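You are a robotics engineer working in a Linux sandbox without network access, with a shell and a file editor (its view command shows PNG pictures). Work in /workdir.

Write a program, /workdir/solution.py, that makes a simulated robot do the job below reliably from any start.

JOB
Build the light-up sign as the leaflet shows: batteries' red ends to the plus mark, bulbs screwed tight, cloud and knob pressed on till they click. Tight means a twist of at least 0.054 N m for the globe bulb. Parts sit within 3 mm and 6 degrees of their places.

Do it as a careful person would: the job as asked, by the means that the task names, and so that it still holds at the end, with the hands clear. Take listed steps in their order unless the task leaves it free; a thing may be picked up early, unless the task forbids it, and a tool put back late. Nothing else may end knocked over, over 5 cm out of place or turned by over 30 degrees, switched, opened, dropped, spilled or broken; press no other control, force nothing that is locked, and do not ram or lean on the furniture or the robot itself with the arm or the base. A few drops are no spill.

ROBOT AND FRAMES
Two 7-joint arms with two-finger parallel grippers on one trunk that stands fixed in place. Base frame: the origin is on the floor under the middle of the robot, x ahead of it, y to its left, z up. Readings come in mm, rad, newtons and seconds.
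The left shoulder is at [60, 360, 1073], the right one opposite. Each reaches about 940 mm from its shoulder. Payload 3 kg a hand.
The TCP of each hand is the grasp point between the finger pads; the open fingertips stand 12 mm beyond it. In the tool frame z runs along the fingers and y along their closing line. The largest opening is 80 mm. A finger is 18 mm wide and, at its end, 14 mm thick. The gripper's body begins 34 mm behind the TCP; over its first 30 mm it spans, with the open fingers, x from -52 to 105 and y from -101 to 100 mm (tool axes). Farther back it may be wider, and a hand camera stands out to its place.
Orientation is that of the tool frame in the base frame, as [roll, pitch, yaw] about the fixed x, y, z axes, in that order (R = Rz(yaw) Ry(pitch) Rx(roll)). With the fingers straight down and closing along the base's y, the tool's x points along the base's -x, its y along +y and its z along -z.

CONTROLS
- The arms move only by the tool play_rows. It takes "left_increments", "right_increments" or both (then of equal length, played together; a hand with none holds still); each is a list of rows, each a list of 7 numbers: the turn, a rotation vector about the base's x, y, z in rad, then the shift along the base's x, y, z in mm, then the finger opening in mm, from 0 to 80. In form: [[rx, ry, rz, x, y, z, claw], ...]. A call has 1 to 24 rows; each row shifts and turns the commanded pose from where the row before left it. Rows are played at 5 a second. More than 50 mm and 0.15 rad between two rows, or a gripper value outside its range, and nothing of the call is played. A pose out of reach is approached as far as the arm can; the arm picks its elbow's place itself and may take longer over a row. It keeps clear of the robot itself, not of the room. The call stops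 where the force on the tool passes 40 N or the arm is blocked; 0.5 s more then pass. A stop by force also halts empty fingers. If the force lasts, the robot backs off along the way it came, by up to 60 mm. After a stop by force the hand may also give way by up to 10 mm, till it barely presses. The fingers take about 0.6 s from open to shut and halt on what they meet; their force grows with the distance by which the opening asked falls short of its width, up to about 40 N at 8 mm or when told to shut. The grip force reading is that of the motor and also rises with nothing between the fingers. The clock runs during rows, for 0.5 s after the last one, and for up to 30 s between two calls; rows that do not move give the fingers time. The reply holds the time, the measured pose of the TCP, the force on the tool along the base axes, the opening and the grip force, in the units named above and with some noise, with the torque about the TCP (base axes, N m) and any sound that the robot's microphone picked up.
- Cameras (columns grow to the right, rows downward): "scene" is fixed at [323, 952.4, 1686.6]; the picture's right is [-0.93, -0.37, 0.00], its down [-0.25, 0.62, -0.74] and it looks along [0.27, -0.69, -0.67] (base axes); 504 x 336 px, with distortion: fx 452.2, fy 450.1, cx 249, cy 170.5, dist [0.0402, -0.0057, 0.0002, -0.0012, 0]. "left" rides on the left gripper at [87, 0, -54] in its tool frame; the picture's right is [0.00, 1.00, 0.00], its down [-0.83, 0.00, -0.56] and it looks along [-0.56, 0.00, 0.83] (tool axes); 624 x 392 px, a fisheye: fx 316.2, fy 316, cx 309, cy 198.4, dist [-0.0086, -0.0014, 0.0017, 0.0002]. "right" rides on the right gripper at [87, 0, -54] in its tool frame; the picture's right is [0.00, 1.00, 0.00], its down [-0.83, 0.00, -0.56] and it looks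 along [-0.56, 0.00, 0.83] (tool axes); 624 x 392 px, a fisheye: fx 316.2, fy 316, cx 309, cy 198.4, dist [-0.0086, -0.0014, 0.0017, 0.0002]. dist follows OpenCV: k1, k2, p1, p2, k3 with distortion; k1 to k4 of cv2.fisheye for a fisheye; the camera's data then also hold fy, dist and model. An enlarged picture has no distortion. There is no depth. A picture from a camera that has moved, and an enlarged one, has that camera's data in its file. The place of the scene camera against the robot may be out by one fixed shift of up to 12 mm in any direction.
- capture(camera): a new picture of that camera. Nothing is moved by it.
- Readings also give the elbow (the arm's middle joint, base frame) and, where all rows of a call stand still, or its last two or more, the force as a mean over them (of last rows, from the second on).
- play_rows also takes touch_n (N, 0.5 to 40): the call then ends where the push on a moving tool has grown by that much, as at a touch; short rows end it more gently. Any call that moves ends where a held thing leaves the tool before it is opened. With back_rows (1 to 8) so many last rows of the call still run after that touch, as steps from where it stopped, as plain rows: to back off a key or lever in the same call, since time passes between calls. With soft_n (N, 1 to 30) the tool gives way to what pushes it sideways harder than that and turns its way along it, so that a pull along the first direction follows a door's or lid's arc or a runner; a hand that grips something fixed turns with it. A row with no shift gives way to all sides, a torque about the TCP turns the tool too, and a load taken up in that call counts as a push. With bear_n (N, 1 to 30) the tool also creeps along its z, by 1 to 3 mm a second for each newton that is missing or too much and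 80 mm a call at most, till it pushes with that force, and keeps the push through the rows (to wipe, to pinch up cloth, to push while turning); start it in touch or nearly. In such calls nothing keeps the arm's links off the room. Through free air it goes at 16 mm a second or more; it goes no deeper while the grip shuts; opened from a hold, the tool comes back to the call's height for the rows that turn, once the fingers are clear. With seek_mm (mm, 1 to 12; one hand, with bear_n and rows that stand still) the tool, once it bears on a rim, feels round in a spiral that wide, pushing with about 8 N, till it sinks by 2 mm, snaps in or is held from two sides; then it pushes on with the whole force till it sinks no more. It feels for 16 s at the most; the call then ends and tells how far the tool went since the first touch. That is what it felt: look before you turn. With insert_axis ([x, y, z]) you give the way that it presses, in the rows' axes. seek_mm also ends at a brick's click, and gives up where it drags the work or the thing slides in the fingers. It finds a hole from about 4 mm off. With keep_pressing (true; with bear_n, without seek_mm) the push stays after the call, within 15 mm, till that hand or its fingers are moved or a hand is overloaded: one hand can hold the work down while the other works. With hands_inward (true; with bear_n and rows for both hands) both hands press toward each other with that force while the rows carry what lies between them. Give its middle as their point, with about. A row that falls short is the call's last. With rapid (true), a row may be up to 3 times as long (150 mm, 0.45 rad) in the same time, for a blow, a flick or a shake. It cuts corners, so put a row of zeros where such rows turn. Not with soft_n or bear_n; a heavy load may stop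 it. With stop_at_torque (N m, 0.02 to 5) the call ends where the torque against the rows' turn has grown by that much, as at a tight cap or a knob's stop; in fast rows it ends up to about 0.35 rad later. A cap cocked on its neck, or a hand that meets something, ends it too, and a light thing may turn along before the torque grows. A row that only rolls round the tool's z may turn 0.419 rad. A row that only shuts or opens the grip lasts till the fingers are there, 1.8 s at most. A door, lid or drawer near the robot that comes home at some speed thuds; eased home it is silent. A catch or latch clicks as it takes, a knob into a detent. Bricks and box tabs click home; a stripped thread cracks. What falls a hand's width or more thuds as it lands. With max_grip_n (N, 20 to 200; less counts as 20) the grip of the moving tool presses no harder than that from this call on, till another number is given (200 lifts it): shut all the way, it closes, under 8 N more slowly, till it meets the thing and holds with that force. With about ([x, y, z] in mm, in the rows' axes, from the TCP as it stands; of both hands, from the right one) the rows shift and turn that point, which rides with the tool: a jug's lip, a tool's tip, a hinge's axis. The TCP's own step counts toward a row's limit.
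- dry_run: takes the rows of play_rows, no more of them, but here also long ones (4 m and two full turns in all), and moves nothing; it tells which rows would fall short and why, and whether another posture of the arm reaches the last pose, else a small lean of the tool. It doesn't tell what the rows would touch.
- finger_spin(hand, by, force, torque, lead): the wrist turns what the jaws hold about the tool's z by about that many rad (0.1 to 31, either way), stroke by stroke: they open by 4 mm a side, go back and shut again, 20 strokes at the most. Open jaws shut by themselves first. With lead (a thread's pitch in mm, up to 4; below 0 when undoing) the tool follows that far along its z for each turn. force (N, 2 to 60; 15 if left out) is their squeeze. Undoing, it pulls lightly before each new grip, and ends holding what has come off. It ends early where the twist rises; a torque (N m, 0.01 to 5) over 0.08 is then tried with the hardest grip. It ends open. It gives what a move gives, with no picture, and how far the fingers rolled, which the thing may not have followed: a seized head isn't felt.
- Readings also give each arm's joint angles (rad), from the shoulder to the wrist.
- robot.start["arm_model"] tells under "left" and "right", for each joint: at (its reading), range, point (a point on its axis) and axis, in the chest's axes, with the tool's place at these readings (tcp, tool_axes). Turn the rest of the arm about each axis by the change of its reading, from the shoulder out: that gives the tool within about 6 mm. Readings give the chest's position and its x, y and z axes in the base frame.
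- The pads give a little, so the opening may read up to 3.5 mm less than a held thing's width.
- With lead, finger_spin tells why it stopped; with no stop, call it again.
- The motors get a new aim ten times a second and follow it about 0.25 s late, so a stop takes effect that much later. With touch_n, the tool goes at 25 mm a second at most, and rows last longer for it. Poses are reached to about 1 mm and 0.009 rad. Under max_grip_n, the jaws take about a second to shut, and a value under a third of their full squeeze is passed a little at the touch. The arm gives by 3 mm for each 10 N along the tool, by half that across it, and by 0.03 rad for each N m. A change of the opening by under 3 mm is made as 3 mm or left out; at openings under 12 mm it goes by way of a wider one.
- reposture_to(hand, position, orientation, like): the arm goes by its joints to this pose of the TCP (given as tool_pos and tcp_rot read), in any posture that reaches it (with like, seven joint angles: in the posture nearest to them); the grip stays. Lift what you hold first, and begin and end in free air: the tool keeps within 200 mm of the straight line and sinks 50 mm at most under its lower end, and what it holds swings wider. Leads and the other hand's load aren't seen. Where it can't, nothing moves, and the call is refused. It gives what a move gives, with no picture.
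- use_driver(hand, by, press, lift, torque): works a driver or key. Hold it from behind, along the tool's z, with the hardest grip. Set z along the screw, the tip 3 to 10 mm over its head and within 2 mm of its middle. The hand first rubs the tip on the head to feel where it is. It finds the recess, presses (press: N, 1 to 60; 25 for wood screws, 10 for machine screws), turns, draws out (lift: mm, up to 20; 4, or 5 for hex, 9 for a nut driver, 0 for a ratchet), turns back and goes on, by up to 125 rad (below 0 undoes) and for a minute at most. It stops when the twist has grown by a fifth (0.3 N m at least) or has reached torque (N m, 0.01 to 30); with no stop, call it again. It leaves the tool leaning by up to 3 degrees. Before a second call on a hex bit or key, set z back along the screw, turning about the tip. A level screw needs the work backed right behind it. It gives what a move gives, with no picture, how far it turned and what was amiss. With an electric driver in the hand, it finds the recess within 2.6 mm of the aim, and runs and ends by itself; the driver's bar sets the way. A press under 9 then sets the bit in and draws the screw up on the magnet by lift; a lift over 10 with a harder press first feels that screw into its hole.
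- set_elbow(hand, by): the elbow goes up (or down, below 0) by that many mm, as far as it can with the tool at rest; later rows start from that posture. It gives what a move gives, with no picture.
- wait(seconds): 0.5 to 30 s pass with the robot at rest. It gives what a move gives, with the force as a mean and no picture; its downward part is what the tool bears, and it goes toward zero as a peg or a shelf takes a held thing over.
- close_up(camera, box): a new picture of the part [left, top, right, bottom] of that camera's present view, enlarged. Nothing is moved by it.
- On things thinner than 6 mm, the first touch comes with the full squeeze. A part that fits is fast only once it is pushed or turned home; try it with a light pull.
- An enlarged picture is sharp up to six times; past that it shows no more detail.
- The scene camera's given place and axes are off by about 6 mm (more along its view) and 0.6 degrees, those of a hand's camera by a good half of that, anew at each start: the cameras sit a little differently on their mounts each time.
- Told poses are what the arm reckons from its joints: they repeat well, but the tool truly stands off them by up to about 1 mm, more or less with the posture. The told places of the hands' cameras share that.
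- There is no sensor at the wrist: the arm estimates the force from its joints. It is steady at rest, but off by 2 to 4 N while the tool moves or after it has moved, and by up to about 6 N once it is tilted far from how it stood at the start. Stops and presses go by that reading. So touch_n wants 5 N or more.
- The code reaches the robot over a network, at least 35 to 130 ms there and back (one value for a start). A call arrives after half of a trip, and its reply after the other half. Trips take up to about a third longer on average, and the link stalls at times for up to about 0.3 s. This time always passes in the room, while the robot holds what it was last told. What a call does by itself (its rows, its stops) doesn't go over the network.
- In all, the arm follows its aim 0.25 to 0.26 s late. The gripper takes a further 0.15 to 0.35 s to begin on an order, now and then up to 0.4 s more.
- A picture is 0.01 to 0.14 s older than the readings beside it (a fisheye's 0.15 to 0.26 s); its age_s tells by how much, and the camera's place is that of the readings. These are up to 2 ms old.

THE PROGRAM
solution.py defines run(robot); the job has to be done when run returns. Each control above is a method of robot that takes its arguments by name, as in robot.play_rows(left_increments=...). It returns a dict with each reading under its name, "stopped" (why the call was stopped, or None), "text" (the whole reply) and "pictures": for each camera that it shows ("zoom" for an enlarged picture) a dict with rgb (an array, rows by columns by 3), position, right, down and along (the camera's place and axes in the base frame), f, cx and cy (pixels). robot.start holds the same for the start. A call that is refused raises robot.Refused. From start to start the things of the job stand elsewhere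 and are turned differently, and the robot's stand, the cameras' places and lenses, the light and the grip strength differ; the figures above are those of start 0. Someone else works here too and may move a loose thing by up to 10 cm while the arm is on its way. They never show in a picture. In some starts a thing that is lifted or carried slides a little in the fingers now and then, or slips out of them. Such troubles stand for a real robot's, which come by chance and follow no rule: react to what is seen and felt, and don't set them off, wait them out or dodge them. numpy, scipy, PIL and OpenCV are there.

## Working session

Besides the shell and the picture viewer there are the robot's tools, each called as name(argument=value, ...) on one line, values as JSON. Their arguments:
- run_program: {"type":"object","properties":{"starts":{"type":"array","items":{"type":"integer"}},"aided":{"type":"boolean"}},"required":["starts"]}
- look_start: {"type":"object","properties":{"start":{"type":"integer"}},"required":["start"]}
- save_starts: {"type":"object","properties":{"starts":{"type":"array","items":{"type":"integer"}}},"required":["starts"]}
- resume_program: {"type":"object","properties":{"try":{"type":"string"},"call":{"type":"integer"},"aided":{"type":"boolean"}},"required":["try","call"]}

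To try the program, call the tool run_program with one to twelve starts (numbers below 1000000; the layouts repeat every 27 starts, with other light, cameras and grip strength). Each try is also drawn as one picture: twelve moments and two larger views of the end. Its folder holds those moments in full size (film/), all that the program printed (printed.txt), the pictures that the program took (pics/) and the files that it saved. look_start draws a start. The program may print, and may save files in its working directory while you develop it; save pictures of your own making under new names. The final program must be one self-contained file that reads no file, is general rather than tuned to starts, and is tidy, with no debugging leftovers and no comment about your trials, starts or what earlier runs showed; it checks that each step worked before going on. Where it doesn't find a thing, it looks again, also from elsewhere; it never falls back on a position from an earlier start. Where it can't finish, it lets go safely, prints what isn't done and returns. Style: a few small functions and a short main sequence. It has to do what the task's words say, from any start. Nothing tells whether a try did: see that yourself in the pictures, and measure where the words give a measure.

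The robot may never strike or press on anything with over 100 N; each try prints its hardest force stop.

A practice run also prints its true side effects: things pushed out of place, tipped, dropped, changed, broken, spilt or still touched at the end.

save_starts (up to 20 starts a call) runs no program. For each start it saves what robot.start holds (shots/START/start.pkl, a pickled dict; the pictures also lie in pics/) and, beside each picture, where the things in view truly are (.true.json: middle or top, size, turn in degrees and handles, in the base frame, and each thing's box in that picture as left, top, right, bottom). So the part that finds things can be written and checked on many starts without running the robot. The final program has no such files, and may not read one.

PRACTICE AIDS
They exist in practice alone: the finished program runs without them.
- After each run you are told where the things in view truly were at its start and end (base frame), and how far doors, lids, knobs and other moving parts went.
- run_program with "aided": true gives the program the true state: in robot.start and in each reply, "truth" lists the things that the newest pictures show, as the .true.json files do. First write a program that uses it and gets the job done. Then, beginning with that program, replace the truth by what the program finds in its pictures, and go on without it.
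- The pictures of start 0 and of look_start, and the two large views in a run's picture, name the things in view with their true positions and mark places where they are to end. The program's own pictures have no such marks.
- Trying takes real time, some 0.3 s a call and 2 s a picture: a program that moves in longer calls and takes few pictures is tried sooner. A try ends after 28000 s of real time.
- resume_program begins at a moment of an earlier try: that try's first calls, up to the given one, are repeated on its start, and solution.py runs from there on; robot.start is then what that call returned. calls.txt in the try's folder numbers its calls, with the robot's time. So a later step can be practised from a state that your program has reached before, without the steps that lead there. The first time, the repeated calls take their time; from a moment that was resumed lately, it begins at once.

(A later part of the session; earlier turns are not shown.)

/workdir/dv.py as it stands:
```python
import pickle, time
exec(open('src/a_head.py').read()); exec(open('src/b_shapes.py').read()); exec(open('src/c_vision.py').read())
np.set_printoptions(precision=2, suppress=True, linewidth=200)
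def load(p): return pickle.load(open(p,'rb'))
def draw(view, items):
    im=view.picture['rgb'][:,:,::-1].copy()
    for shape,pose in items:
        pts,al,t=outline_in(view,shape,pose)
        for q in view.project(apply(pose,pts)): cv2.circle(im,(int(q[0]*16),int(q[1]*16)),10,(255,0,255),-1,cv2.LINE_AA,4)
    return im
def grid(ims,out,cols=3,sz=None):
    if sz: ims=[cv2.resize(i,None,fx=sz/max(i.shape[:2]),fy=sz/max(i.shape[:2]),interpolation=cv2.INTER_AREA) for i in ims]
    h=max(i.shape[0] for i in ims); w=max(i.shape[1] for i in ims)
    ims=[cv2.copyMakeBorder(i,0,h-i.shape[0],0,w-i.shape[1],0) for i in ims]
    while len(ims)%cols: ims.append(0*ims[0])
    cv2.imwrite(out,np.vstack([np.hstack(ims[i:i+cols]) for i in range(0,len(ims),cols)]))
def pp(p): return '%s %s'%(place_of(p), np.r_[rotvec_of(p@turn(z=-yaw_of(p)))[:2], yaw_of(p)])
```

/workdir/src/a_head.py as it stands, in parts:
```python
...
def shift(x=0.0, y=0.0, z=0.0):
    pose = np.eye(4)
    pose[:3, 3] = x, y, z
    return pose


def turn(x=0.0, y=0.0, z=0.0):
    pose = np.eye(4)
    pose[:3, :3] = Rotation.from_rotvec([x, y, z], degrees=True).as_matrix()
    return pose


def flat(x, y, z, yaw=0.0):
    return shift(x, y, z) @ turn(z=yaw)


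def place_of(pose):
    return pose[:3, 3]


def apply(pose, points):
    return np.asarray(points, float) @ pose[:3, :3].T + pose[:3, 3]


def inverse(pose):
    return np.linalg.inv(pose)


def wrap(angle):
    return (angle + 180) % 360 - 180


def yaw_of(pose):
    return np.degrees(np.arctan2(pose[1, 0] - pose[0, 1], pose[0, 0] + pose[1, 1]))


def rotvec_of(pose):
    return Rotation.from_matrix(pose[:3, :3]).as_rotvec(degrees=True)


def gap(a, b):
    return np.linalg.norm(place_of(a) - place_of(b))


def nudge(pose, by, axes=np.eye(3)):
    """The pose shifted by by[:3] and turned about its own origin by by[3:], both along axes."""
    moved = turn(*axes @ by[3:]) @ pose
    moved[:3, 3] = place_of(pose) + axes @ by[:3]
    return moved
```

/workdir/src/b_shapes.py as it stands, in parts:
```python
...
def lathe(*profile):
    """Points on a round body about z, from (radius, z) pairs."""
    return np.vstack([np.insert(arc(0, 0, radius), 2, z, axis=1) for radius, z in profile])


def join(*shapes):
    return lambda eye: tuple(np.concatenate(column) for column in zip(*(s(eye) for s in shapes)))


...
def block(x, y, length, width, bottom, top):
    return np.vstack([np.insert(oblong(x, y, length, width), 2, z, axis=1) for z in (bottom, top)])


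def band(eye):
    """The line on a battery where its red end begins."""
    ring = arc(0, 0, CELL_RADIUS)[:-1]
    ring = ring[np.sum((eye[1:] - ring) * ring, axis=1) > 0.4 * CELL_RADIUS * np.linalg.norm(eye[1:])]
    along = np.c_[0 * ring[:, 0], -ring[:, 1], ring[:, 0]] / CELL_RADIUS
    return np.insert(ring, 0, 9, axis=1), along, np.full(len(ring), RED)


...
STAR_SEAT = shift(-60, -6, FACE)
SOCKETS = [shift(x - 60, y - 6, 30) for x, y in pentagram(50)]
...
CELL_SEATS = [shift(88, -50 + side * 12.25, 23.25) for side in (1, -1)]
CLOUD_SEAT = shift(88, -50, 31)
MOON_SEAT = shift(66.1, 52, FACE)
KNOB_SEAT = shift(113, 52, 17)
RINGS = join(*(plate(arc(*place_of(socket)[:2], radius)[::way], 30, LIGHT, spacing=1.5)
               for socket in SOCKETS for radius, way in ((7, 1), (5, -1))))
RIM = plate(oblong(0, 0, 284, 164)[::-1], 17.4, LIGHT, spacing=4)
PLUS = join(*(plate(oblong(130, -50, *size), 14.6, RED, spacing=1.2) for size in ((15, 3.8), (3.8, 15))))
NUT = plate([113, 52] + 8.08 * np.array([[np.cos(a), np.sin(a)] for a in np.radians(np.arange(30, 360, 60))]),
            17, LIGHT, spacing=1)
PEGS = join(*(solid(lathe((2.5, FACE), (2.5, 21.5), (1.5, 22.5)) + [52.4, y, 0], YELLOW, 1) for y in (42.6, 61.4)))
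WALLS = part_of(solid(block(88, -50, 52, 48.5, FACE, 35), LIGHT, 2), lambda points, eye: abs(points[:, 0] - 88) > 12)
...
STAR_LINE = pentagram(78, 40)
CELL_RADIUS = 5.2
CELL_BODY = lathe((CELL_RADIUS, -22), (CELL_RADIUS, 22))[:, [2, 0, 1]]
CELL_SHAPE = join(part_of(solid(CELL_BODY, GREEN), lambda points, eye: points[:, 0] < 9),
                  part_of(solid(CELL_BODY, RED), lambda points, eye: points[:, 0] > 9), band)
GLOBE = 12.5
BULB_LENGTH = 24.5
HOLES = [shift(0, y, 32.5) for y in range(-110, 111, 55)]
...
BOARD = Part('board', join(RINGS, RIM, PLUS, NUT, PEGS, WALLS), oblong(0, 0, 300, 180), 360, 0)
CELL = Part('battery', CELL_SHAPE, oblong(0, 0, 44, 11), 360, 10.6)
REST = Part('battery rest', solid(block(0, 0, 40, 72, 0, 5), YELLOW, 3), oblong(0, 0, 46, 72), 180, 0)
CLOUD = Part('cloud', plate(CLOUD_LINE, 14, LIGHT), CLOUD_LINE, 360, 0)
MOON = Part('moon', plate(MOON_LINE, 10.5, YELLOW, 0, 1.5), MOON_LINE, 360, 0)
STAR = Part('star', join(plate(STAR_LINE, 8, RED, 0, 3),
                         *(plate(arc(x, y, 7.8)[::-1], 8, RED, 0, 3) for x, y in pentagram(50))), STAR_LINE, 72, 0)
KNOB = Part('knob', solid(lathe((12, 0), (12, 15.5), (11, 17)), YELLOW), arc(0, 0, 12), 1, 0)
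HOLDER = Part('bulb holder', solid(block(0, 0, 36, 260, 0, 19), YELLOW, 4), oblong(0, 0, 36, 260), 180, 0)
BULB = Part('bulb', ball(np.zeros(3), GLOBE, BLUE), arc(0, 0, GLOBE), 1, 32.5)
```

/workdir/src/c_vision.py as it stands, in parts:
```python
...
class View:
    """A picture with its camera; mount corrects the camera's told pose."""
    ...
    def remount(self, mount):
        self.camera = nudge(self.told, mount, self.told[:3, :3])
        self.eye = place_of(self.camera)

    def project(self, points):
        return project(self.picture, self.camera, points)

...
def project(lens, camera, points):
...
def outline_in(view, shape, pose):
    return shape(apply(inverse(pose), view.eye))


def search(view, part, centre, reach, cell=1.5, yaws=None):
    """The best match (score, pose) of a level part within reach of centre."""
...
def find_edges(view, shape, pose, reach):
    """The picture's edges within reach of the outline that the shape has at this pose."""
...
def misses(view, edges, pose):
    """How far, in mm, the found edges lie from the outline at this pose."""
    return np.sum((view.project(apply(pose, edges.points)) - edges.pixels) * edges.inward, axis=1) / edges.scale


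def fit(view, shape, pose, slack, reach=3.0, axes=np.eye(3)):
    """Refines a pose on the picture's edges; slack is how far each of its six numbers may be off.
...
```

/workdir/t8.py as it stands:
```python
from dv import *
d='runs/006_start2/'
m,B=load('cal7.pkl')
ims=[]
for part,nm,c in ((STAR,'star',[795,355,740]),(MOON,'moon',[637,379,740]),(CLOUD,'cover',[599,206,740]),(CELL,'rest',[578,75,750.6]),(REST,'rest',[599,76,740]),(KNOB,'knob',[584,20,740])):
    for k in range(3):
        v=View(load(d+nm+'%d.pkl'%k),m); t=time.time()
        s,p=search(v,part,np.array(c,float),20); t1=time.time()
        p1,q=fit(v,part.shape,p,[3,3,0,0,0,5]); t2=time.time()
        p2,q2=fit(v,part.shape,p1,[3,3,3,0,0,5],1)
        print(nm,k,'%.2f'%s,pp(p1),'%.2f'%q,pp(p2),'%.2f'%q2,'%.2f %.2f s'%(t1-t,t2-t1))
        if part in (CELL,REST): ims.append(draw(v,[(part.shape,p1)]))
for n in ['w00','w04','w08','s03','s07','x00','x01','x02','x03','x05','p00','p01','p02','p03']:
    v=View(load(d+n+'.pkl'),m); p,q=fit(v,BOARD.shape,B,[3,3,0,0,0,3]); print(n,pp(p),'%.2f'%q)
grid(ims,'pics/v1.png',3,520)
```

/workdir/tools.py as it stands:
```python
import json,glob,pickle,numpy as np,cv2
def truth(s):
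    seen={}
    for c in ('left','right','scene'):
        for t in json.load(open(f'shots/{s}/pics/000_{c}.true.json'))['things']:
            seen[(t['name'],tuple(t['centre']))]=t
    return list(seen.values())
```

View /workdir/pics/v1.png

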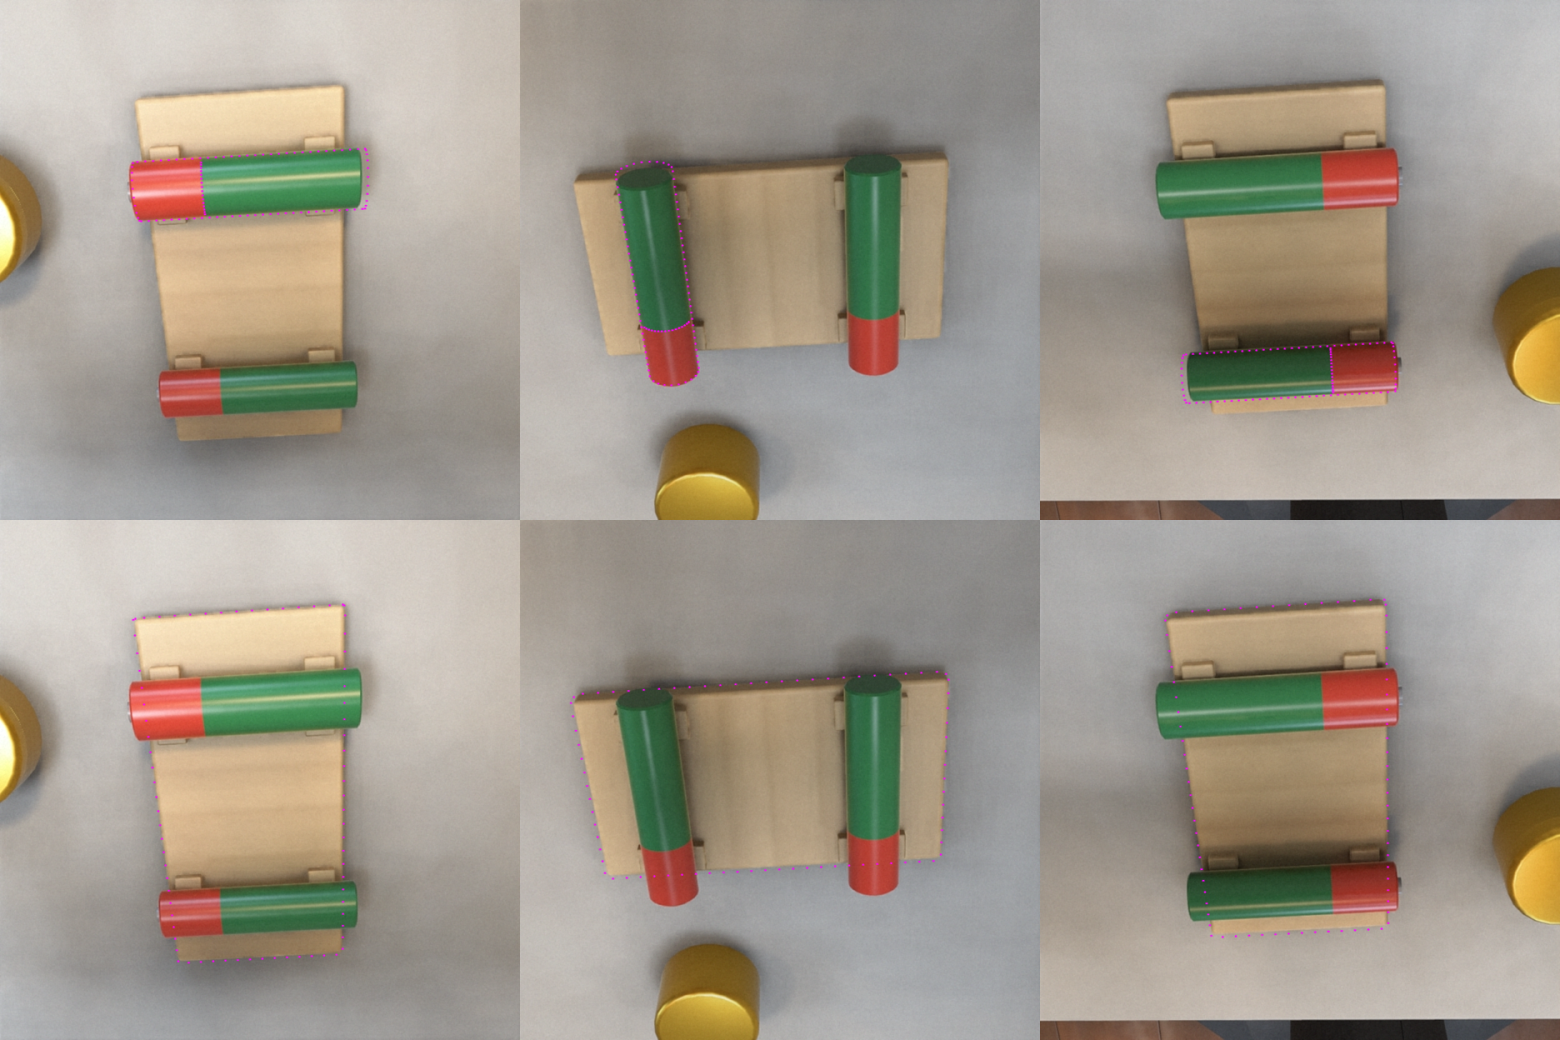

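```bash
cd /workdir && python3 - <<'EOF'
p='src/b_shapes.py'; s=open(p).read()
s=s.replace("CELL_RADIUS = 5.2\n","CELL_RADIUS = 5.1\nCELL_BAND = 7.7\n").replace("lathe((CELL_RADIUS, -22), (CELL_RADIUS, 22))","lathe((CELL_RADIUS, -22.1), (CELL_RADIUS, 20.6))")
s=s.replace("points[:, 0] < 9)","points[:, 0] < CELL_BAND)").replace("points[:, 0] > 9)","points[:, 0] > CELL_BAND)").replace("np.insert(ring, 0, 9, axis=1)","np.insert(ring, 0, CELL_BAND, axis=1)")
s=s.replace("block(0, 0, 40, 72, 0, 5)","block(0, 0, 39.6, 71.6, 0.3, 5)")
open(p,'w').write(s)
EOF
python3 t8.py | grep rest
cat > t9.py <<'EOF'
from dv import *
from tools import truth
import sys
NAME={'board':'sign board','battery':'small battery','battery rest':'battery rest','cloud':'cloud cover','moon':'crescent moon','star':'large star','knob':'dimmer knob','bulb holder':'bulb holder','bulb':'globe bulb'}
def sweep(view,part,table=740):
    cell=float(np.clip(np.abs(part.outline).max()/12,2,4))
    out=[]
    for x in (620,820):
        for y in (-120,80,280,480):
            s,p=search(view,part,np.array([x,y,table+part.height]),105,cell)
            out.append((s,p))
    return sorted(out,key=lambda o:-o[0])
for s in sys.argv[1:]:
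    if s=='o': pic=load('runs/006_start2/over.pkl'); T=truth(2)
    else: pic=load(f'shots/{s}/start.pkl')['pictures']['left']; T=truth(int(s))
    v=View(pic)
    for part in (BOARD,CELL,REST,CLOUD,MOON,STAR,KNOB,HOLDER,BULB):
        t=time.time(); o=sweep(v,part); t=time.time()-t
        tr=np.array([q['centre'][:2] for q in T if q['name']==NAME[part.name]])
        txt=''
        for sc,p in o[:4]:
            p2,q=fit(v,part.shape,p,[5,5,0,0,0,5],4)
            txt+=' | %.2f %.2f d=%3.0f'%(sc,q,np.linalg.norm(tr-place_of(p2)[:2],axis=1).min())
        print(s,'%-13s %.1fs'%(part.name,t),txt)
EOF
python3 t9.py o 0 1
```

```text
rest 0 0.78 [577.88  74.95 750.6 ] [  0.     0.   -86.89] 0.72 [578.    74.9  749.59] [  0.     0.   -86.76] 0.89 0.17 0.05 s
rest 1 0.76 [577.74  74.95 750.6 ] [  0.     0.   -86.83] 0.95 [577.68  74.74 750.23] [  0.    0.  -86.8] 0.95 0.18 0.05 s
rest 2 0.73 [577.45  75.02 750.6 ] [  0.     0.   -86.59] 0.89 [576.88  75.02 749.7 ] [  0.     0.   -86.81] 0.89 0.18 0.04 s
rest 0 0.53 [598.63  76.15 740.  ] [ 0.    0.   93.24] 0.78 [598.64  76.15 739.97] [ 0.    0.   93.24] 0.78 0.10 0.04 s
rest 1 0.50 [598.74  76.3  740.  ] [ 0.    0.   93.35] 0.82 [598.74  76.13 739.6 ] [ 0.    0.   93.32] 0.84 0.08 0.04 s
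rest 2 0.55 [598.66  76.19 740.  ] [ 0.   0.  93.3] 0.64 [598.4   76.11 739.06] [ 0.    0.   93.31] 0.66 0.08 0.04 s
o board         9.0s  | 0.55 0.83 d=  4 | 0.22 0.14 d= 80 | 0.18 0.19 d=136 | 0.17 0.22 d=168
o battery       0.5s  | 0.69 1.00 d=  5 | 0.41 0.48 d=271 | 0.38 0.39 d=358 | 0.35 0.76 d=197
o battery rest  0.1s  | 0.52 0.80 d=  4 | 0.46 0.60 d=219 | 0.42 0.35 d=345 | 0.39 0.44 d=281
o cloud         0.1s  | 0.88 0.99 d=  5 | 0.67 0.62 d=374 | 0.63 0.46 d=256 | 0.59 0.47 d=470
o moon          0.3s  | 0.78 0.84 d= 11 | 0.56 0.84 d= 11 | 0.40 0.38 d=199 | 0.39 0.43 d=158
o star          0.2s  | 0.72 0.90 d= 10 | 0.19 0.18 d= 28 | 0.13 0.16 d= 83 | 0.12 0.18 d=509
o knob          0.0s  | 0.56 1.00 d=  5 | 0.52 0.47 d=352 | 0.47 0.53 d=430 | 0.46 0.44 d=362
o bulb holder   1.0s  | 0.56 0.82 d=  6 | 0.44 0.64 d= 23 | 0.24 0.27 d=288 | 0.23 0.17 d=507
o bulb          0.0s  | 0.93 0.83 d=477 | 0.80 0.89 d=  6 | 0.75 0.39 d=310 | 0.68 0.50 d=146
0 board         9.0s  | 0.48 0.78 d=  6 | 0.19 0.17 d=127 | 0.19 0.17 d=296 | 0.18 0.26 d= 88
0 battery       0.6s  | 0.70 0.63 d=  3 | 0.45 0.47 d=324 | 0.41 0.40 d=276 | 0.39 0.47 d=324
0 battery rest  0.1s  | 0.52 0.92 d=  5 | 0.40 0.58 d=191 | 0.37 0.25 d=357 | 0.37 0.44 d=295
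0 cloud         0.1s  | 0.86 0.99 d=  4 | 0.62 0.51 d=339 | 0.61 0.56 d=361 | 0.48 0.40 d=272
0 moon          0.3s  | 0.80 1.00 d=  9 | 0.41 0.40 d=167 | 0.38 0.29 d=195 | 0.34 0.41 d=444
0 star          0.2s  | 0.70 0.95 d=  5 | 0.19 0.12 d= 53 | 0.17 0.13 d= 52 | 0.14 0.11 d= 63
0 knob          0.0s  | 0.73 0.46 d=  3 | 0.60 0.37 d=342 | 0.38 0.39 d=224 | 0.37 0.36 d=431
0 bulb holder   1.2s  | 0.59 0.97 d=  6 | 0.58 0.97 d=  6 | 0.27 0.17 d=464 | 0.25 0.84 d=643
0 bulb          0.0s  | 0.92 0.76 d=487 | 0.72 0.46 d=245 | 0.72 0.54 d= 14 | 0.72 0.41 d= 17
1 board         9.0s  | 0.46 0.83 d=  4 | 0.20 0.18 d= 74 | 0.19 0.24 d=147 | 0.19 0.18 d=115
1 battery       0.6s  | 0.72 0.84 d=  4 | 0.46 0.51 d=262 | 0.42 0.34 d=333 | 0.34 0.82 d=183
1 battery rest  0.1s  | 0.53 0.92 d=  5 | 0.41 0.30 d=353 | 0.39 0.55 d=185 | 0.38 0.23 d=322
1 cloud         0.1s  | 0.87 0.99 d=  3 | 0.64 0.54 d=352 | 0.63 0.53 d=352 | 0.60 0.40 d=313
1 moon          0.3s  | 0.78 0.80 d= 11 | 0.41 0.33 d=135 | 0.36 0.46 d=514 | 0.35 0.35 d=351
1 star          0.2s  | 0.63 0.74 d= 10 | 0.18 0.12 d= 61 | 0.16 0.24 d=521 | 0.15 0.16 d= 66
1 knob          0.0s  | 0.73 0.53 d=  3 | 0.55 0.26 d=404 | 0.45 0.51 d=415 | 0.37 1.00 d=  3
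1 bulb holder   1.2s  | 0.58 0.97 d=  5 | 0.53 0.97 d=  5 | 0.25 0.14 d=450 | 0.23 0.18 d=550
1 bulb          0.0s  | 0.91 0.72 d=446 | 0.70 0.59 d= 10 | 0.64 0.39 d=193 | 0.64 0.39 d=120
```

```bash
cd /workdir && cat > src/d_arm.py <<'EOF'
# ---------------------------------------------------------------- moving
# A hand's pose is that of its TCP, with z up the wrist and x pointing away from its camera.

SHOULDERS = {'left': np.array([60, 360, 1073]), 'right': np.array([60, -360, 1073])}
DOWN = turn(y=180)


class Arm:
    """One arm with its gripper and its camera."""

    def __init__(self, robot, side):
        self.robot, self.side, self.shoulder = robot, side, SHOULDERS[side]
        self.note(robot.start)
        self.claw = min(self.opening, 80)
        self.mount = np.zeros(6)
        self.lens = robot.capture(camera=side)['pictures'][side]
        self.camera = inverse(self.pose) @ View(self.lens).told

    def note(self, reply):
        self.reply = reply
        self.pose = shift(*reply[self.side + '_tool_pos'])
        self.pose[:3, :3] = Rotation.from_euler('xyz', reply[self.side + '_tcp_rot']).as_matrix() @ DOWN[:3, :3]
        self.opening = reply[self.side + '_opening']

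    def play(self, rows, **options):
        """Plays rows of turns and shifts; tells whether all of them ran."""
        for first in range(0, len(rows), 24):
            batch = [[*map(float, row), float(self.claw)] for row in rows[first:first + 24]]
            self.note(self.robot.play_rows(**{self.side + '_increments': batch}, **options))
            if self.reply['stopped']:
                return False
        return True

    def bearing(self, hand):
        way = place_of(hand) - self.shoulder
        return np.degrees(np.arctan2(way[1], way[0]))

    def roll(self, hand):
        """How far the wrist is from the middle of its range at this pose."""
        return wrap(yaw_of(hand) - self.bearing(hand) + 45)

    def stretch(self, hand):
        """How far the wrist is from the shoulder at this pose."""
        way = apply(hand, [0, 0, 207]) - self.shoulder
        along = way @ hand[:3, 2]
        return np.hypot(np.sqrt(way @ way - along ** 2) - 88, along)

    def rows_to(self, goal, step):
        spin = self.roll(goal) + self.bearing(goal) - self.roll(self.pose) - self.bearing(self.pose)
        tilt = rotvec_of(turn(z=-spin) @ goal @ inverse(self.pose))
        way = place_of(goal) - place_of(self.pose)
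        count = int(max(np.linalg.norm(way) / step, (abs(spin) + np.linalg.norm(tilt)) / 8)) + 1
        turns = [turn(z=spin * k / count) @ turn(*tilt * k / count) for k in range(count + 1)]
        return [[*np.radians(rotvec_of(b @ a.T)), *way / count] for a, b in zip(turns, turns[1:])]

    def move(self, goal, step=40, **options):
        return self.play(self.rows_to(goal, step), **options)

    def settle(self, goal):
        """Takes out what is left between the hand and the goal."""
        for _ in range(3):
            if gap(self.pose, goal) < 0.15 and np.linalg.norm(rotvec_of(goal @ inverse(self.pose))) < 0.15:
                break
            self.move(goal)

    def feel(self, goal, force=7, step=5):
        """Moves until it touches something; tells how far it stayed off the goal."""
        self.move(goal, step, touch_n=force)
        return gap(self.pose, goal)

    def grip(self, opening):
        self.claw = opening
        self.play([[0] * 6] * 2)
        return self.opening

    def look(self, point=None, size=None):
        """The whole picture, or the part that shows size mm round a point, enlarged."""
        if point is None:
            return View(self.robot.capture(camera=self.side)['pictures'][self.side], self.mount)
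        camera = self.pose @ self.camera
        half = max(0.5 * size * self.lens['f'] / np.linalg.norm(point - place_of(camera)), 35)
        corner = np.array(self.lens['rgb'].shape[1::-1]) - 1
        middle = np.clip(project(self.lens, camera, point), 20, corner - 20)
        box = np.r_[np.maximum(middle - half, 0), np.minimum(middle + half, corner)]
        return View(self.robot.close_up(camera=self.side, box=[int(b) for b in box])['pictures']['zoom'], self.mount)


EOF
cat > src/x_dev.py <<'EOF'
# ---- dev helpers
import pickle
np.set_printoptions(precision=2, suppress=True, linewidth=200)
def pp(p): return '%s %s'%(place_of(p), np.r_[rotvec_of(p@turn(z=-yaw_of(p)))[:2], yaw_of(p)])
def extra(rep): return [l[:400] for l in rep['text'].split('\n') if not l.startswith(('left_', 'right_', 'chest', 'time', 'left joints', 'right joints'))]
def say(arm, tag, goal=None):
    r=arm.reply
    print('%-10s t=%.1f'%(tag,r['time']), pp(arm.pose), 'err %s'%pp(inverse(flat(*place_of(goal)))@arm.pose@inverse(shift(*-place_of(goal))@goal)) if goal is not None else '', 'F',np.array(r[arm.side+'_force']),'op',arm.opening,'gf',r[arm.side+'_gripper_force'],extra(r))
COUNT=[0]
def shot(name, view, items=(), arm=None):
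    im=view.picture['rgb'][:,:,::-1].copy()
    for shape,pose in items:
        pts,al,t=outline_in(view,shape,pose)
        for q in view.project(apply(pose,pts)):
            if abs(q).max()<2000: cv2.circle(im,(int(q[0]*16),int(q[1]*16)),10,(255,0,255),-1,cv2.LINE_AA,4)
    COUNT[0]+=1; name='%03d_%s'%(COUNT[0],name.replace(' ','_'))
    cv2.imwrite(name+'.png',im)
    pickle.dump(dict(pic=view.picture,camera=view.camera,poses=[p for s,p in items],hand=arm.pose if arm else None,mount=arm.mount if arm else None),open(name+'.pkl','wb'))
EOF
cat > e1.py <<'EOF'
def sweep(view,part,table=740):
    cell=float(np.clip(np.abs(part.outline).max()/12,2,4)); out=[]
    for x in (620,820):
        for y in (-120,80,280,480):
            if part is BOARD and (x,y)!=(820,80): continue
            s,p=search(view,part,np.array([x,y,table+part.height]),105,cell); out.append((s,p))
    s,p=max(out,key=lambda o:o[0])
    return fit(view,part.shape,p,[5,5,0,0,0,5],4)[0]

def calibrate(arm, board):
    centre = place_of(board @ STAR_SEAT)
    views=[]
    for yaw,lean,dx in ((0,0,-40),(0,-20,-10),(-90,0,-10),(-180,20,-40),(-180,0,-40)):
        arm.move(flat(centre[0]+dx,centre[1],centre[2]+125,yaw)@turn(y=lean)); arm.play([[0]*6]); say(arm,'cal')
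        views.append(arm.look(centre+[0,0,16],150))
    marks=join(RINGS,RIM)
    x=np.zeros(10)
    def board_at(x): return nudge(board,np.r_[x[6:9],0,0,x[9]])
    edges=[]
    for v in views:
        s,p=search(v,BOARD._replace(shape=marks),place_of(board),15,yaws=[yaw_of(board)])
        p,q=fit(v,marks,p,[3,3,5,0,0,2]); print(s,q,pp(p))
        edges.append(find_edges(v,marks,p,0.5))
    def errors(x):
        for v in views: v.remount(x[:6])
        return np.concatenate([misses(v,e,board_at(x)) for v,e in zip(views,edges)])
    r=least_squares(errors,x,loss='soft_l1',f_scale=0.2); x=r.x
    print('mount',x[:6],'board',pp(board_at(x)),'res',np.median(abs(r.fun)))
    arm.mount=x[:6]
    return board_at(x)

def grasp(x,y,z,yaw=0,lean=0,depth=0): return flat(x,y,z,yaw)@turn(y=lean)@shift(z=depth)
def above(p,h): return shift(z=h)@p
def inhand(arm,part,hold,name):
    v=arm.look(place_of(arm.pose@hold), 2.6*np.abs(part.outline).max()+20)
    p,q=fit(v,part.shape,arm.pose@hold,[2,1,2,2,4,3],3,arm.pose[:3,:3])
    h=inverse(arm.pose)@p
    print('  inhand',name,'%.2f'%q,'d',place_of(h)-place_of(hold),rotvec_of(h@inverse(hold)))
    shot(name,v,[(part.shape,p)],arm); return h
def pick(arm,part,pose,g,width,name,table,extra_open=16):
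    arm.claw=min(80,width+extra_open)
    arm.move(above(pose@g,90)); arm.play([[0]*6])
    c=np.r_[place_of(pose)[:2],table+part.height]
    v=arm.look(c,2*np.abs(part.outline).max()+50)
    s,p=search(v,part,c,14,yaws=yaw_of(pose)+np.array([-6,0,6]))
    p,q=fit(v,part.shape,p,[3,3,0,0,0,5 if part.period>1 else 0]); print(name,'%.2f %.2f'%(s,q),pp(p)); shot(name,v,[(part.shape,p)],arm)
    if part.period==1: p=flat(*place_of(p),yaw_of(pose))
    goal=p@g
    arm.move(above(goal,35)); arm.settle(above(goal,35)); say(arm,'over',above(goal,35))
    arm.feel(goal); say(arm,'down',goal); arm.settle(goal); say(arm,'settled',goal)
    arm.grip(max(0,width-10)); say(arm,'grip',goal)
    hold=inverse(arm.pose)@p
    inhand(arm,part,hold,name+'_gripped')
    arm.move(above(arm.pose,25),10); arm.move(above(goal,90)); say(arm,'lifted')
    return hold
def aim(arm,part,hold,board,seat,marks,name,size=120):
    arm.move(above(board@seat@inverse(hold),85)); arm.play([[0]*6])
    v=arm.look(place_of(board@seat),size)
    board,q=fit(v,marks,board,[3,3,0,0,0,2],4); print(name,'board %.2f'%q,pp(board)); shot(name+'_board',v,[(marks,board)],arm)
    h=inhand(arm,part,hold,name+'_held')
    return board,h
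def check(arm,part,pose,name,lean=0):
    arm.move(above(arm.pose,80)); arm.grip(80)
    v=arm.look(place_of(pose),2*np.abs(part.outline).max()+50)
    p,q=fit(v,part.shape,pose,[2,2,2,3,3,3]); print(name,'check %.2f'%q,pp(inverse(pose)@p)); shot(name+'_check',v,[(part.shape,p)],arm)

def run(robot):
    arm=Arm(robot,'left'); right=Arm(robot,'right')
    right.move(flat(430,-520,1060))
    arm.move(flat(570,130,1050)); arm.play([[0]*6])
    v=arm.look()
    K={p.name:sweep(v,p) for p in (BOARD,REST,CLOUD,MOON,STAR,KNOB,HOLDER)}
    for k,p in K.items(): print(k,pp(p))
    board=calibrate(arm,K['board']); table=board[2,3]
    rest=K['battery rest']
    if abs(wrap(yaw_of(rest)+90))>90: rest=rest@turn(z=180)
    boxmarks=join(WALLS,PLUS,RIM)
    for k,h in ((0,0),(1,5)):
        name='cell%d'%k
        hold=pick(arm,CELL,rest@shift(0,21-42*k,10.6),grasp(0,0,0,depth=9.5),10.5,name,table)
        board,h2=aim(arm,CELL,hold,board,CELL_SEATS[k],boxmarks,name)
        goal=board@CELL_SEATS[k]@inverse(hold)
        arm.move(above(goal,25)); arm.settle(above(goal,25)); say(arm,'over',above(goal,25))
        arm.feel(above(goal,10)); say(arm,'low',above(goal,10)); arm.settle(above(goal,10))
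        shot(name+'_low',arm.look(place_of(board@CELL_SEATS[k]),80),[],arm)
        arm.feel(above(goal,h-2*(k==0)),7,1); say(arm,'in',goal)
        arm.grip(15); say(arm,'open',goal)
        check(arm,CELL,board@CELL_SEATS[k],name)
    arm.claw=10; top=board@shift(88,-50,28.5+13)
    arm.move(above(top,15)); arm.settle(above(top,15)); arm.feel(above(top,-3),10,1); say(arm,'press',top)
    arm.move(above(top,80))
    hold=pick(arm,CLOUD,K['cloud'],grasp(-3.5,-0.9,17),51,'cloud',table)
    board,h2=aim(arm,CLOUD,hold,board,CLOUD_SEAT,boxmarks,'cloud')
    goal=board@CLOUD_SEAT@inverse(hold)
    arm.move(above(goal,20)); arm.settle(above(goal,20)); arm.feel(above(goal,7)); arm.settle(above(goal,7)); say(arm,'low',goal)
    for f in (7,15,25):
        arm.feel(above(goal,-8),f,1); say(arm,'in%d'%f,goal)
    arm.grip(62); say(arm,'open',goal)
    check(arm,CLOUD,board@CLOUD_SEAT,'cloud')
    hold=pick(arm,MOON,K['moon'],grasp(-13.9,0,7.5,-90,20,9.5),24,'moon',table,10)
    board,h2=aim(arm,MOON,hold,board,MOON_SEAT,join(PEGS,NUT,RIM),'moon')
    goal=board@MOON_SEAT@inverse(hold)
    arm.move(above(goal,25)); arm.settle(above(goal,25)); arm.feel(above(goal,11)); arm.settle(above(goal,11)); say(arm,'low',goal)
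    arm.feel(above(goal,-3),7,1); say(arm,'in',goal)
    arm.grip(32); say(arm,'open',goal)
    check(arm,MOON,board@MOON_SEAT,'moon')
    star=K['star']; star=star@turn(z=72*round(wrap(yaw_of(board)-yaw_of(star))/72))
    hold=pick(arm,STAR,star,grasp(0,0,22.5,90),26,'star',table)
    board,h2=aim(arm,STAR,hold,board,STAR_SEAT,join(RINGS,RIM),'star',170)
    goal=board@STAR_SEAT@inverse(hold)
    arm.move(above(goal,30)); arm.settle(above(goal,30)); arm.feel(above(goal,19)); arm.settle(above(goal,19)); say(arm,'low',goal)
    arm.feel(above(goal,-3),7,1); say(arm,'in',goal)
    arm.grip(36); say(arm,'open',goal)
    check(arm,STAR,board@STAR_SEAT,'star')
    holder=K['bulb holder']
    bulbs=sorted([holder@h for h in HOLES],key=lambda p:p[0,3])
    for k in range(2):
        name='bulb%d'%k
        hold=pick(arm,BULB,flat(*place_of(bulbs[k]),0),grasp(0,0,3),25,name,table)
        seat=SOCKETS[2+k]@flat(0,0,BULB_LENGTH,90)
        board,h2=aim(arm,BULB,hold,board,seat,join(RINGS,RIM),name,170)
        goal=board@seat@inverse(hold)
        arm.move(above(goal,20)); arm.settle(above(goal,20)); arm.feel(above(goal,3)); arm.settle(above(goal,3)); say(arm,'low',goal)
        shot(name+'_low',arm.look(place_of(board@SOCKETS[2+k]),60),[],arm)
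        arm.feel(above(goal,-14),6,1); say(arm,'in',goal)
        shot(name+'_in',arm.look(place_of(board@SOCKETS[2+k]),60),[],arm)
        if k==1:
            arm.grip(34); arm.play([[0]*6]*5); say(arm,'open',goal)
            shot(name+'_free',arm.look(place_of(board@SOCKETS[2+k]),60),[],arm)
            arm.grip(15); say(arm,'shut',goal)
        for n in range(3):
            arm.note(robot.finger_spin(hand='left',by=31,force=15,torque=0.07,lead=2)); say(arm,'spin',goal); print(arm.reply['text'])
            arm.claw=arm.opening
            shot(name+'_spun',arm.look(place_of(board@SOCKETS[2+k]),60),[],arm)
            if 'twist' in arm.reply['text']: break
        arm.move(above(arm.pose,80))
    hold=pick(arm,KNOB,flat(*place_of(K['knob']),-90),grasp(0,0,10,90,0,9.5) if 0 else grasp(0,0,9,-90,20,9.5),24,'knob',table,8)
    board,h2=aim(arm,KNOB,hold,board,KNOB_SEAT,join(NUT,RIM),'knob')
    goal=board@KNOB_SEAT@inverse(hold)
    arm.move(above(goal,25)); arm.settle(above(goal,25)); arm.feel(above(goal,14)); arm.settle(above(goal,14)); say(arm,'low',goal)
    for f in (7,15,25):
        arm.feel(above(goal,-8),f,1); say(arm,'in%d'%f,goal)
    arm.grip(32); say(arm,'open',goal)
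    check(arm,KNOB,board@KNOB_SEAT,'knob')
    shot('end',arm.look(),[],arm)
EOF
cat src/a_head.py src/b_shapes.py src/c_vision.py src/d_arm.py src/x_dev.py e1.py > solution.py; python3 -c "import solution"; python3 -c "
from tools import *
for s in range(14): print(s,[(t['name'][:6],t['centre'][:2]) for t in truth(s) if t['name'] in ('sign board','dimmer knob','battery rest','bulb holder')])"
```

```text
0 [('sign b', [825.0, 69.0]), ('dimmer', [630.0, -33.0]), ('bulb h', [717.0, -143.0]), ('batter', [621.0, 50.0])]
1 [('sign b', [771.0, 62.0]), ('dimmer', [579.0, -27.0]), ('batter', [604.0, 36.0]), ('bulb h', [733.0, -136.0])]
2 [('sign b', [766.0, 85.0]), ('dimmer', [584.0, 20.0]), ('bulb h', [691.0, -136.0]), ('batter', [599.0, 76.0])]
3 [('sign b', [799.0, 54.0]), ('dimmer', [661.0, 29.0]), ('batter', [599.0, 103.0]), ('bulb h', [745.0, -143.0])]
4 [('sign b', [779.0, 81.0]), ('dimmer', [641.0, -18.0]), ('batter', [613.0, 58.0]), ('bulb h', [784.0, -115.0])]
5 [('sign b', [785.0, 77.0]), ('dimmer', [589.0, 40.0]), ('batter', [599.0, 112.0]), ('bulb h', [802.0, -132.0])]
6 [('sign b', [786.0, 71.0]), ('dimmer', [576.0, -11.0]), ('bulb h', [692.0, -146.0]), ('batter', [616.0, 97.0])]
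7 [('sign b', [776.0, 59.0]), ('dimmer', [597.0, -48.0]), ('batter', [602.0, 60.0]), ('bulb h', [714.0, -150.0])]
8 [('sign b', [806.0, 71.0]), ('dimmer', [632.0, -39.0]), ('batter', [618.0, 41.0]), ('bulb h', [706.0, -140.0])]
9 [('sign b', [772.0, 66.0]), ('dimmer', [569.0, 22.0]), ('batter', [623.0, 89.0]), ('bulb h', [696.0, -158.0])]
10 [('sign b', [779.0, 76.0]), ('dimmer', [607.0, 35.0]), ('batter', [615.0, 100.0]), ('bulb h', [796.0, -141.0])]
11 [('sign b', [795.0, 61.0]), ('dimmer', [656.0, -72.0]), ('batter', [620.0, 50.0]), ('bulb h', [787.0, -143.0])]
12 [('sign b', [807.0, 79.0]), ('dimmer', [581.0, 11.0]), ('batter', [594.0, 115.0]), ('bulb h', [744.0, -113.0])]
13 [('sign b', [793.0, 72.0]), ('dimmer', [641.0, -9.0]), ('batter', [617.0, 71.0]), ('bulb h', [698.0, -121.0])]
```

run_program(starts=[2])

```text
start 2: the program ran to its end; ended at 462 s after 296 calls; force stops 0; side effects: none; picture: runs/008_start2/film.png
truly, at the start (base frame, mm): sign board middle [766.0, 85.0, 757.0], turned -89.0 degrees; large star middle [795.0, 355.0, 751.0], turned -92.0 degrees; crescent moon middle [637.0, 379.0, 745.0], turned -107.0 degrees; globe bulb middle [581.0, -136.0, 767.0], turned -90.0 degrees; globe bulb middle [636.0, -136.0, 767.0], turned -90.0 degrees; globe bulb middle [691.0, -136.0, 767.0], turned -90.0 degrees; globe bulb middle [746.0, -137.0, 767.0], turned -90.0 degrees; globe bulb middle [801.0, -137.0, 767.0], turned -90.0 degrees; small battery middle [578.0, 75.0, 751.0], turned -87.0 degrees; small battery middle [620.0, 77.0, 751.0], turned -87.0 degrees; cloud cover middle [599.0, 206.0, 747.0], turned -76.0 degrees; dimmer knob middle [584.0, 20.0, 748.0], turned -54.0 degrees; bulb holder middle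 [691.0, -136.0, 749.0], turned -90.0 degrees; battery rest middle [599.0, 76.0, 744.0], turned -87.0 degrees
truly, at the end (base frame, mm): sign board middle [766.0, 85.0, 757.0], turned -88.0 degrees; large star middle [766.0, 145.0, 765.0], turned -88.0 degrees; crescent moon middle [821.0, 27.0, 759.0], turned -86.0 degrees; globe bulb middle [716.0, 173.0, 778.0], turned 92.0 degrees; globe bulb middle [718.0, 114.0, 778.0], turned 103.0 degrees; globe bulb middle [691.0, -136.0, 767.0], turned -90.0 degrees; globe bulb middle [746.0, -137.0, 767.0], turned -90.0 degrees; globe bulb middle [801.0, -137.0, 767.0], turned -90.0 degrees; small battery middle [732.0, -4.0, 768.0], turned -89.0 degrees; cloud cover middle [719.0, -4.0, 780.0], turned -88.0 degrees; dimmer knob middle [822.0, -26.0, 767.0], turned -53.0 degrees; bulb holder middle [691.0, -136.0, 749.0], turned -90.0 degrees; battery rest middle [599.0, 76.0, 744.0], turned -87.0 degrees; leaflet middle [1070.0, 124.0, 873.0], turned -103.0 degrees
-3.141]
right_force: [0.8, 0.2, 1.3]
right_mean force: [0.93, 0.16, 1.2]
right_ft_torque: [0.01, 0.1, 0.06]
right_opening: 80.1
right_gripper_force: 0.1
right_joint angles: [-0.098, -0.447, -0.288, 2.539, -0.143, 1.037, -0.284]
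right_elbow: [-7.0, -377.1, 1392.1]
chest position: [-0.0, 0.0, 1073.0]
chest axes: [[1.0, 0.0, 0.0], [0.0, 1.0, 0.0], [0.0, 0.0, 1.0]]
fingers rolled: 15.045
strokes: 7
stopped: the twist at the wrist rose to the torque asked for
knob 0.84 0.70 [584.65  20.05 739.79] [  0.   0. -90.]
over       t=427.8 [581.2  19.1 792.8] [  -0.33  -20.17 -179.9 ] err [-0.2  -0.95  0.08] [-0.35 -0.17  0.04] F [0.9 0.4 0.8] op 31.6 gf 0.1 []
down       t=430.0 [581.2  20.7 756.8] [   0.25  -20.11 -179.85] err [-0.2   0.65 -0.92] [ 0.19 -0.11  0.19] F [-1.  -0.1  1.3] op 31.6 gf 0.1 []
settled    t=432.5 [581.5  20.1 757.8] [   0.25  -20.11 -179.85] err [0.1  0.05 0.08] [ 0.19 -0.11  0.19] F [ 0.9 -0.1 -0.7] op 31.6 gf 0.0 []
grip       t=433.9 [581.6  20.1 757.8] [   0.25  -20.11 -179.85] err [0.2  0.05 0.08] [ 0.19 -0.11  0.19] F [ 0.9 -0.1 -0.6] op 23.1 gf 28.7 []
  inhand knob_gripped 0.82 d [ 0.43 -0.12 -0.03] [-0.91  0.4  -0.1 ]
lifted     t=436.4 [581.8  20.  847.8] [   0.07  -19.77 -179.88]  F [-1.1 -0.5 -1.4] op 23.1 gf 28.3 []
knob board 0.93 [765.93  85.29 739.79] [  0.     0.   -87.89]
  inhand knob_held 0.81 d [-0.39  0.17  0.52] [-0.79 -0.09 -0.47]
low        t=447.3 [818.9 -25.5 788.1] [   1.11  -20.08 -177.71] err [-0.1   0.28 13.3 ] [0.11 0.   0.05] F [-0.8 -0.3  1.8] op 23.1 gf 28.1 []
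in7        t=451.6 [819.5 -26.2 776.3] [   0.99  -20.09 -177.73] err [ 0.5  -0.42  1.5 ] [-0.    0.    0.01] F [-0.7 -0.5  1. ] op 23.1 gf 27.9 ["stopped in row 18 (left hand): the force on the tool changed by as much as was asked; the commanded pose now lies on the row's line, as far along as the tool got"]
in15       t=453.9 [819.6 -26.2 776.3] [   1.09  -19.97 -177.77] err [ 0.6  -0.42  1.5 ] [ 0.1   0.12 -0.01] F [-1.2  0.9  1.1] op 23.1 gf 27.8 ["stopped in row 9 (left hand): the force on the tool changed by as much as was asked; the commanded pose now lies on the row's line, as far along as the tool got"]
in25       t=456.6 [819.5 -26.3 776.1] [   1.03  -20.37 -177.67] err [ 0.5  -0.52  1.3 ] [ 0.01 -0.29  0.07] F [-6.2  4.5 14.3] op 23.1 gf 28.1 []
open       t=458.6 [819.5 -26.3 775. ] [   1.03  -20.37 -177.67] err [ 0.5  -0.52  0.2 ] [ 0.01 -0.29  0.07] F [-0.4 -1.2  0.4] op 32.1 gf 0.0 []
knob check 0.94 [0.26 0.32 0.31] [ 1.62 -0.05 -1.05]
```

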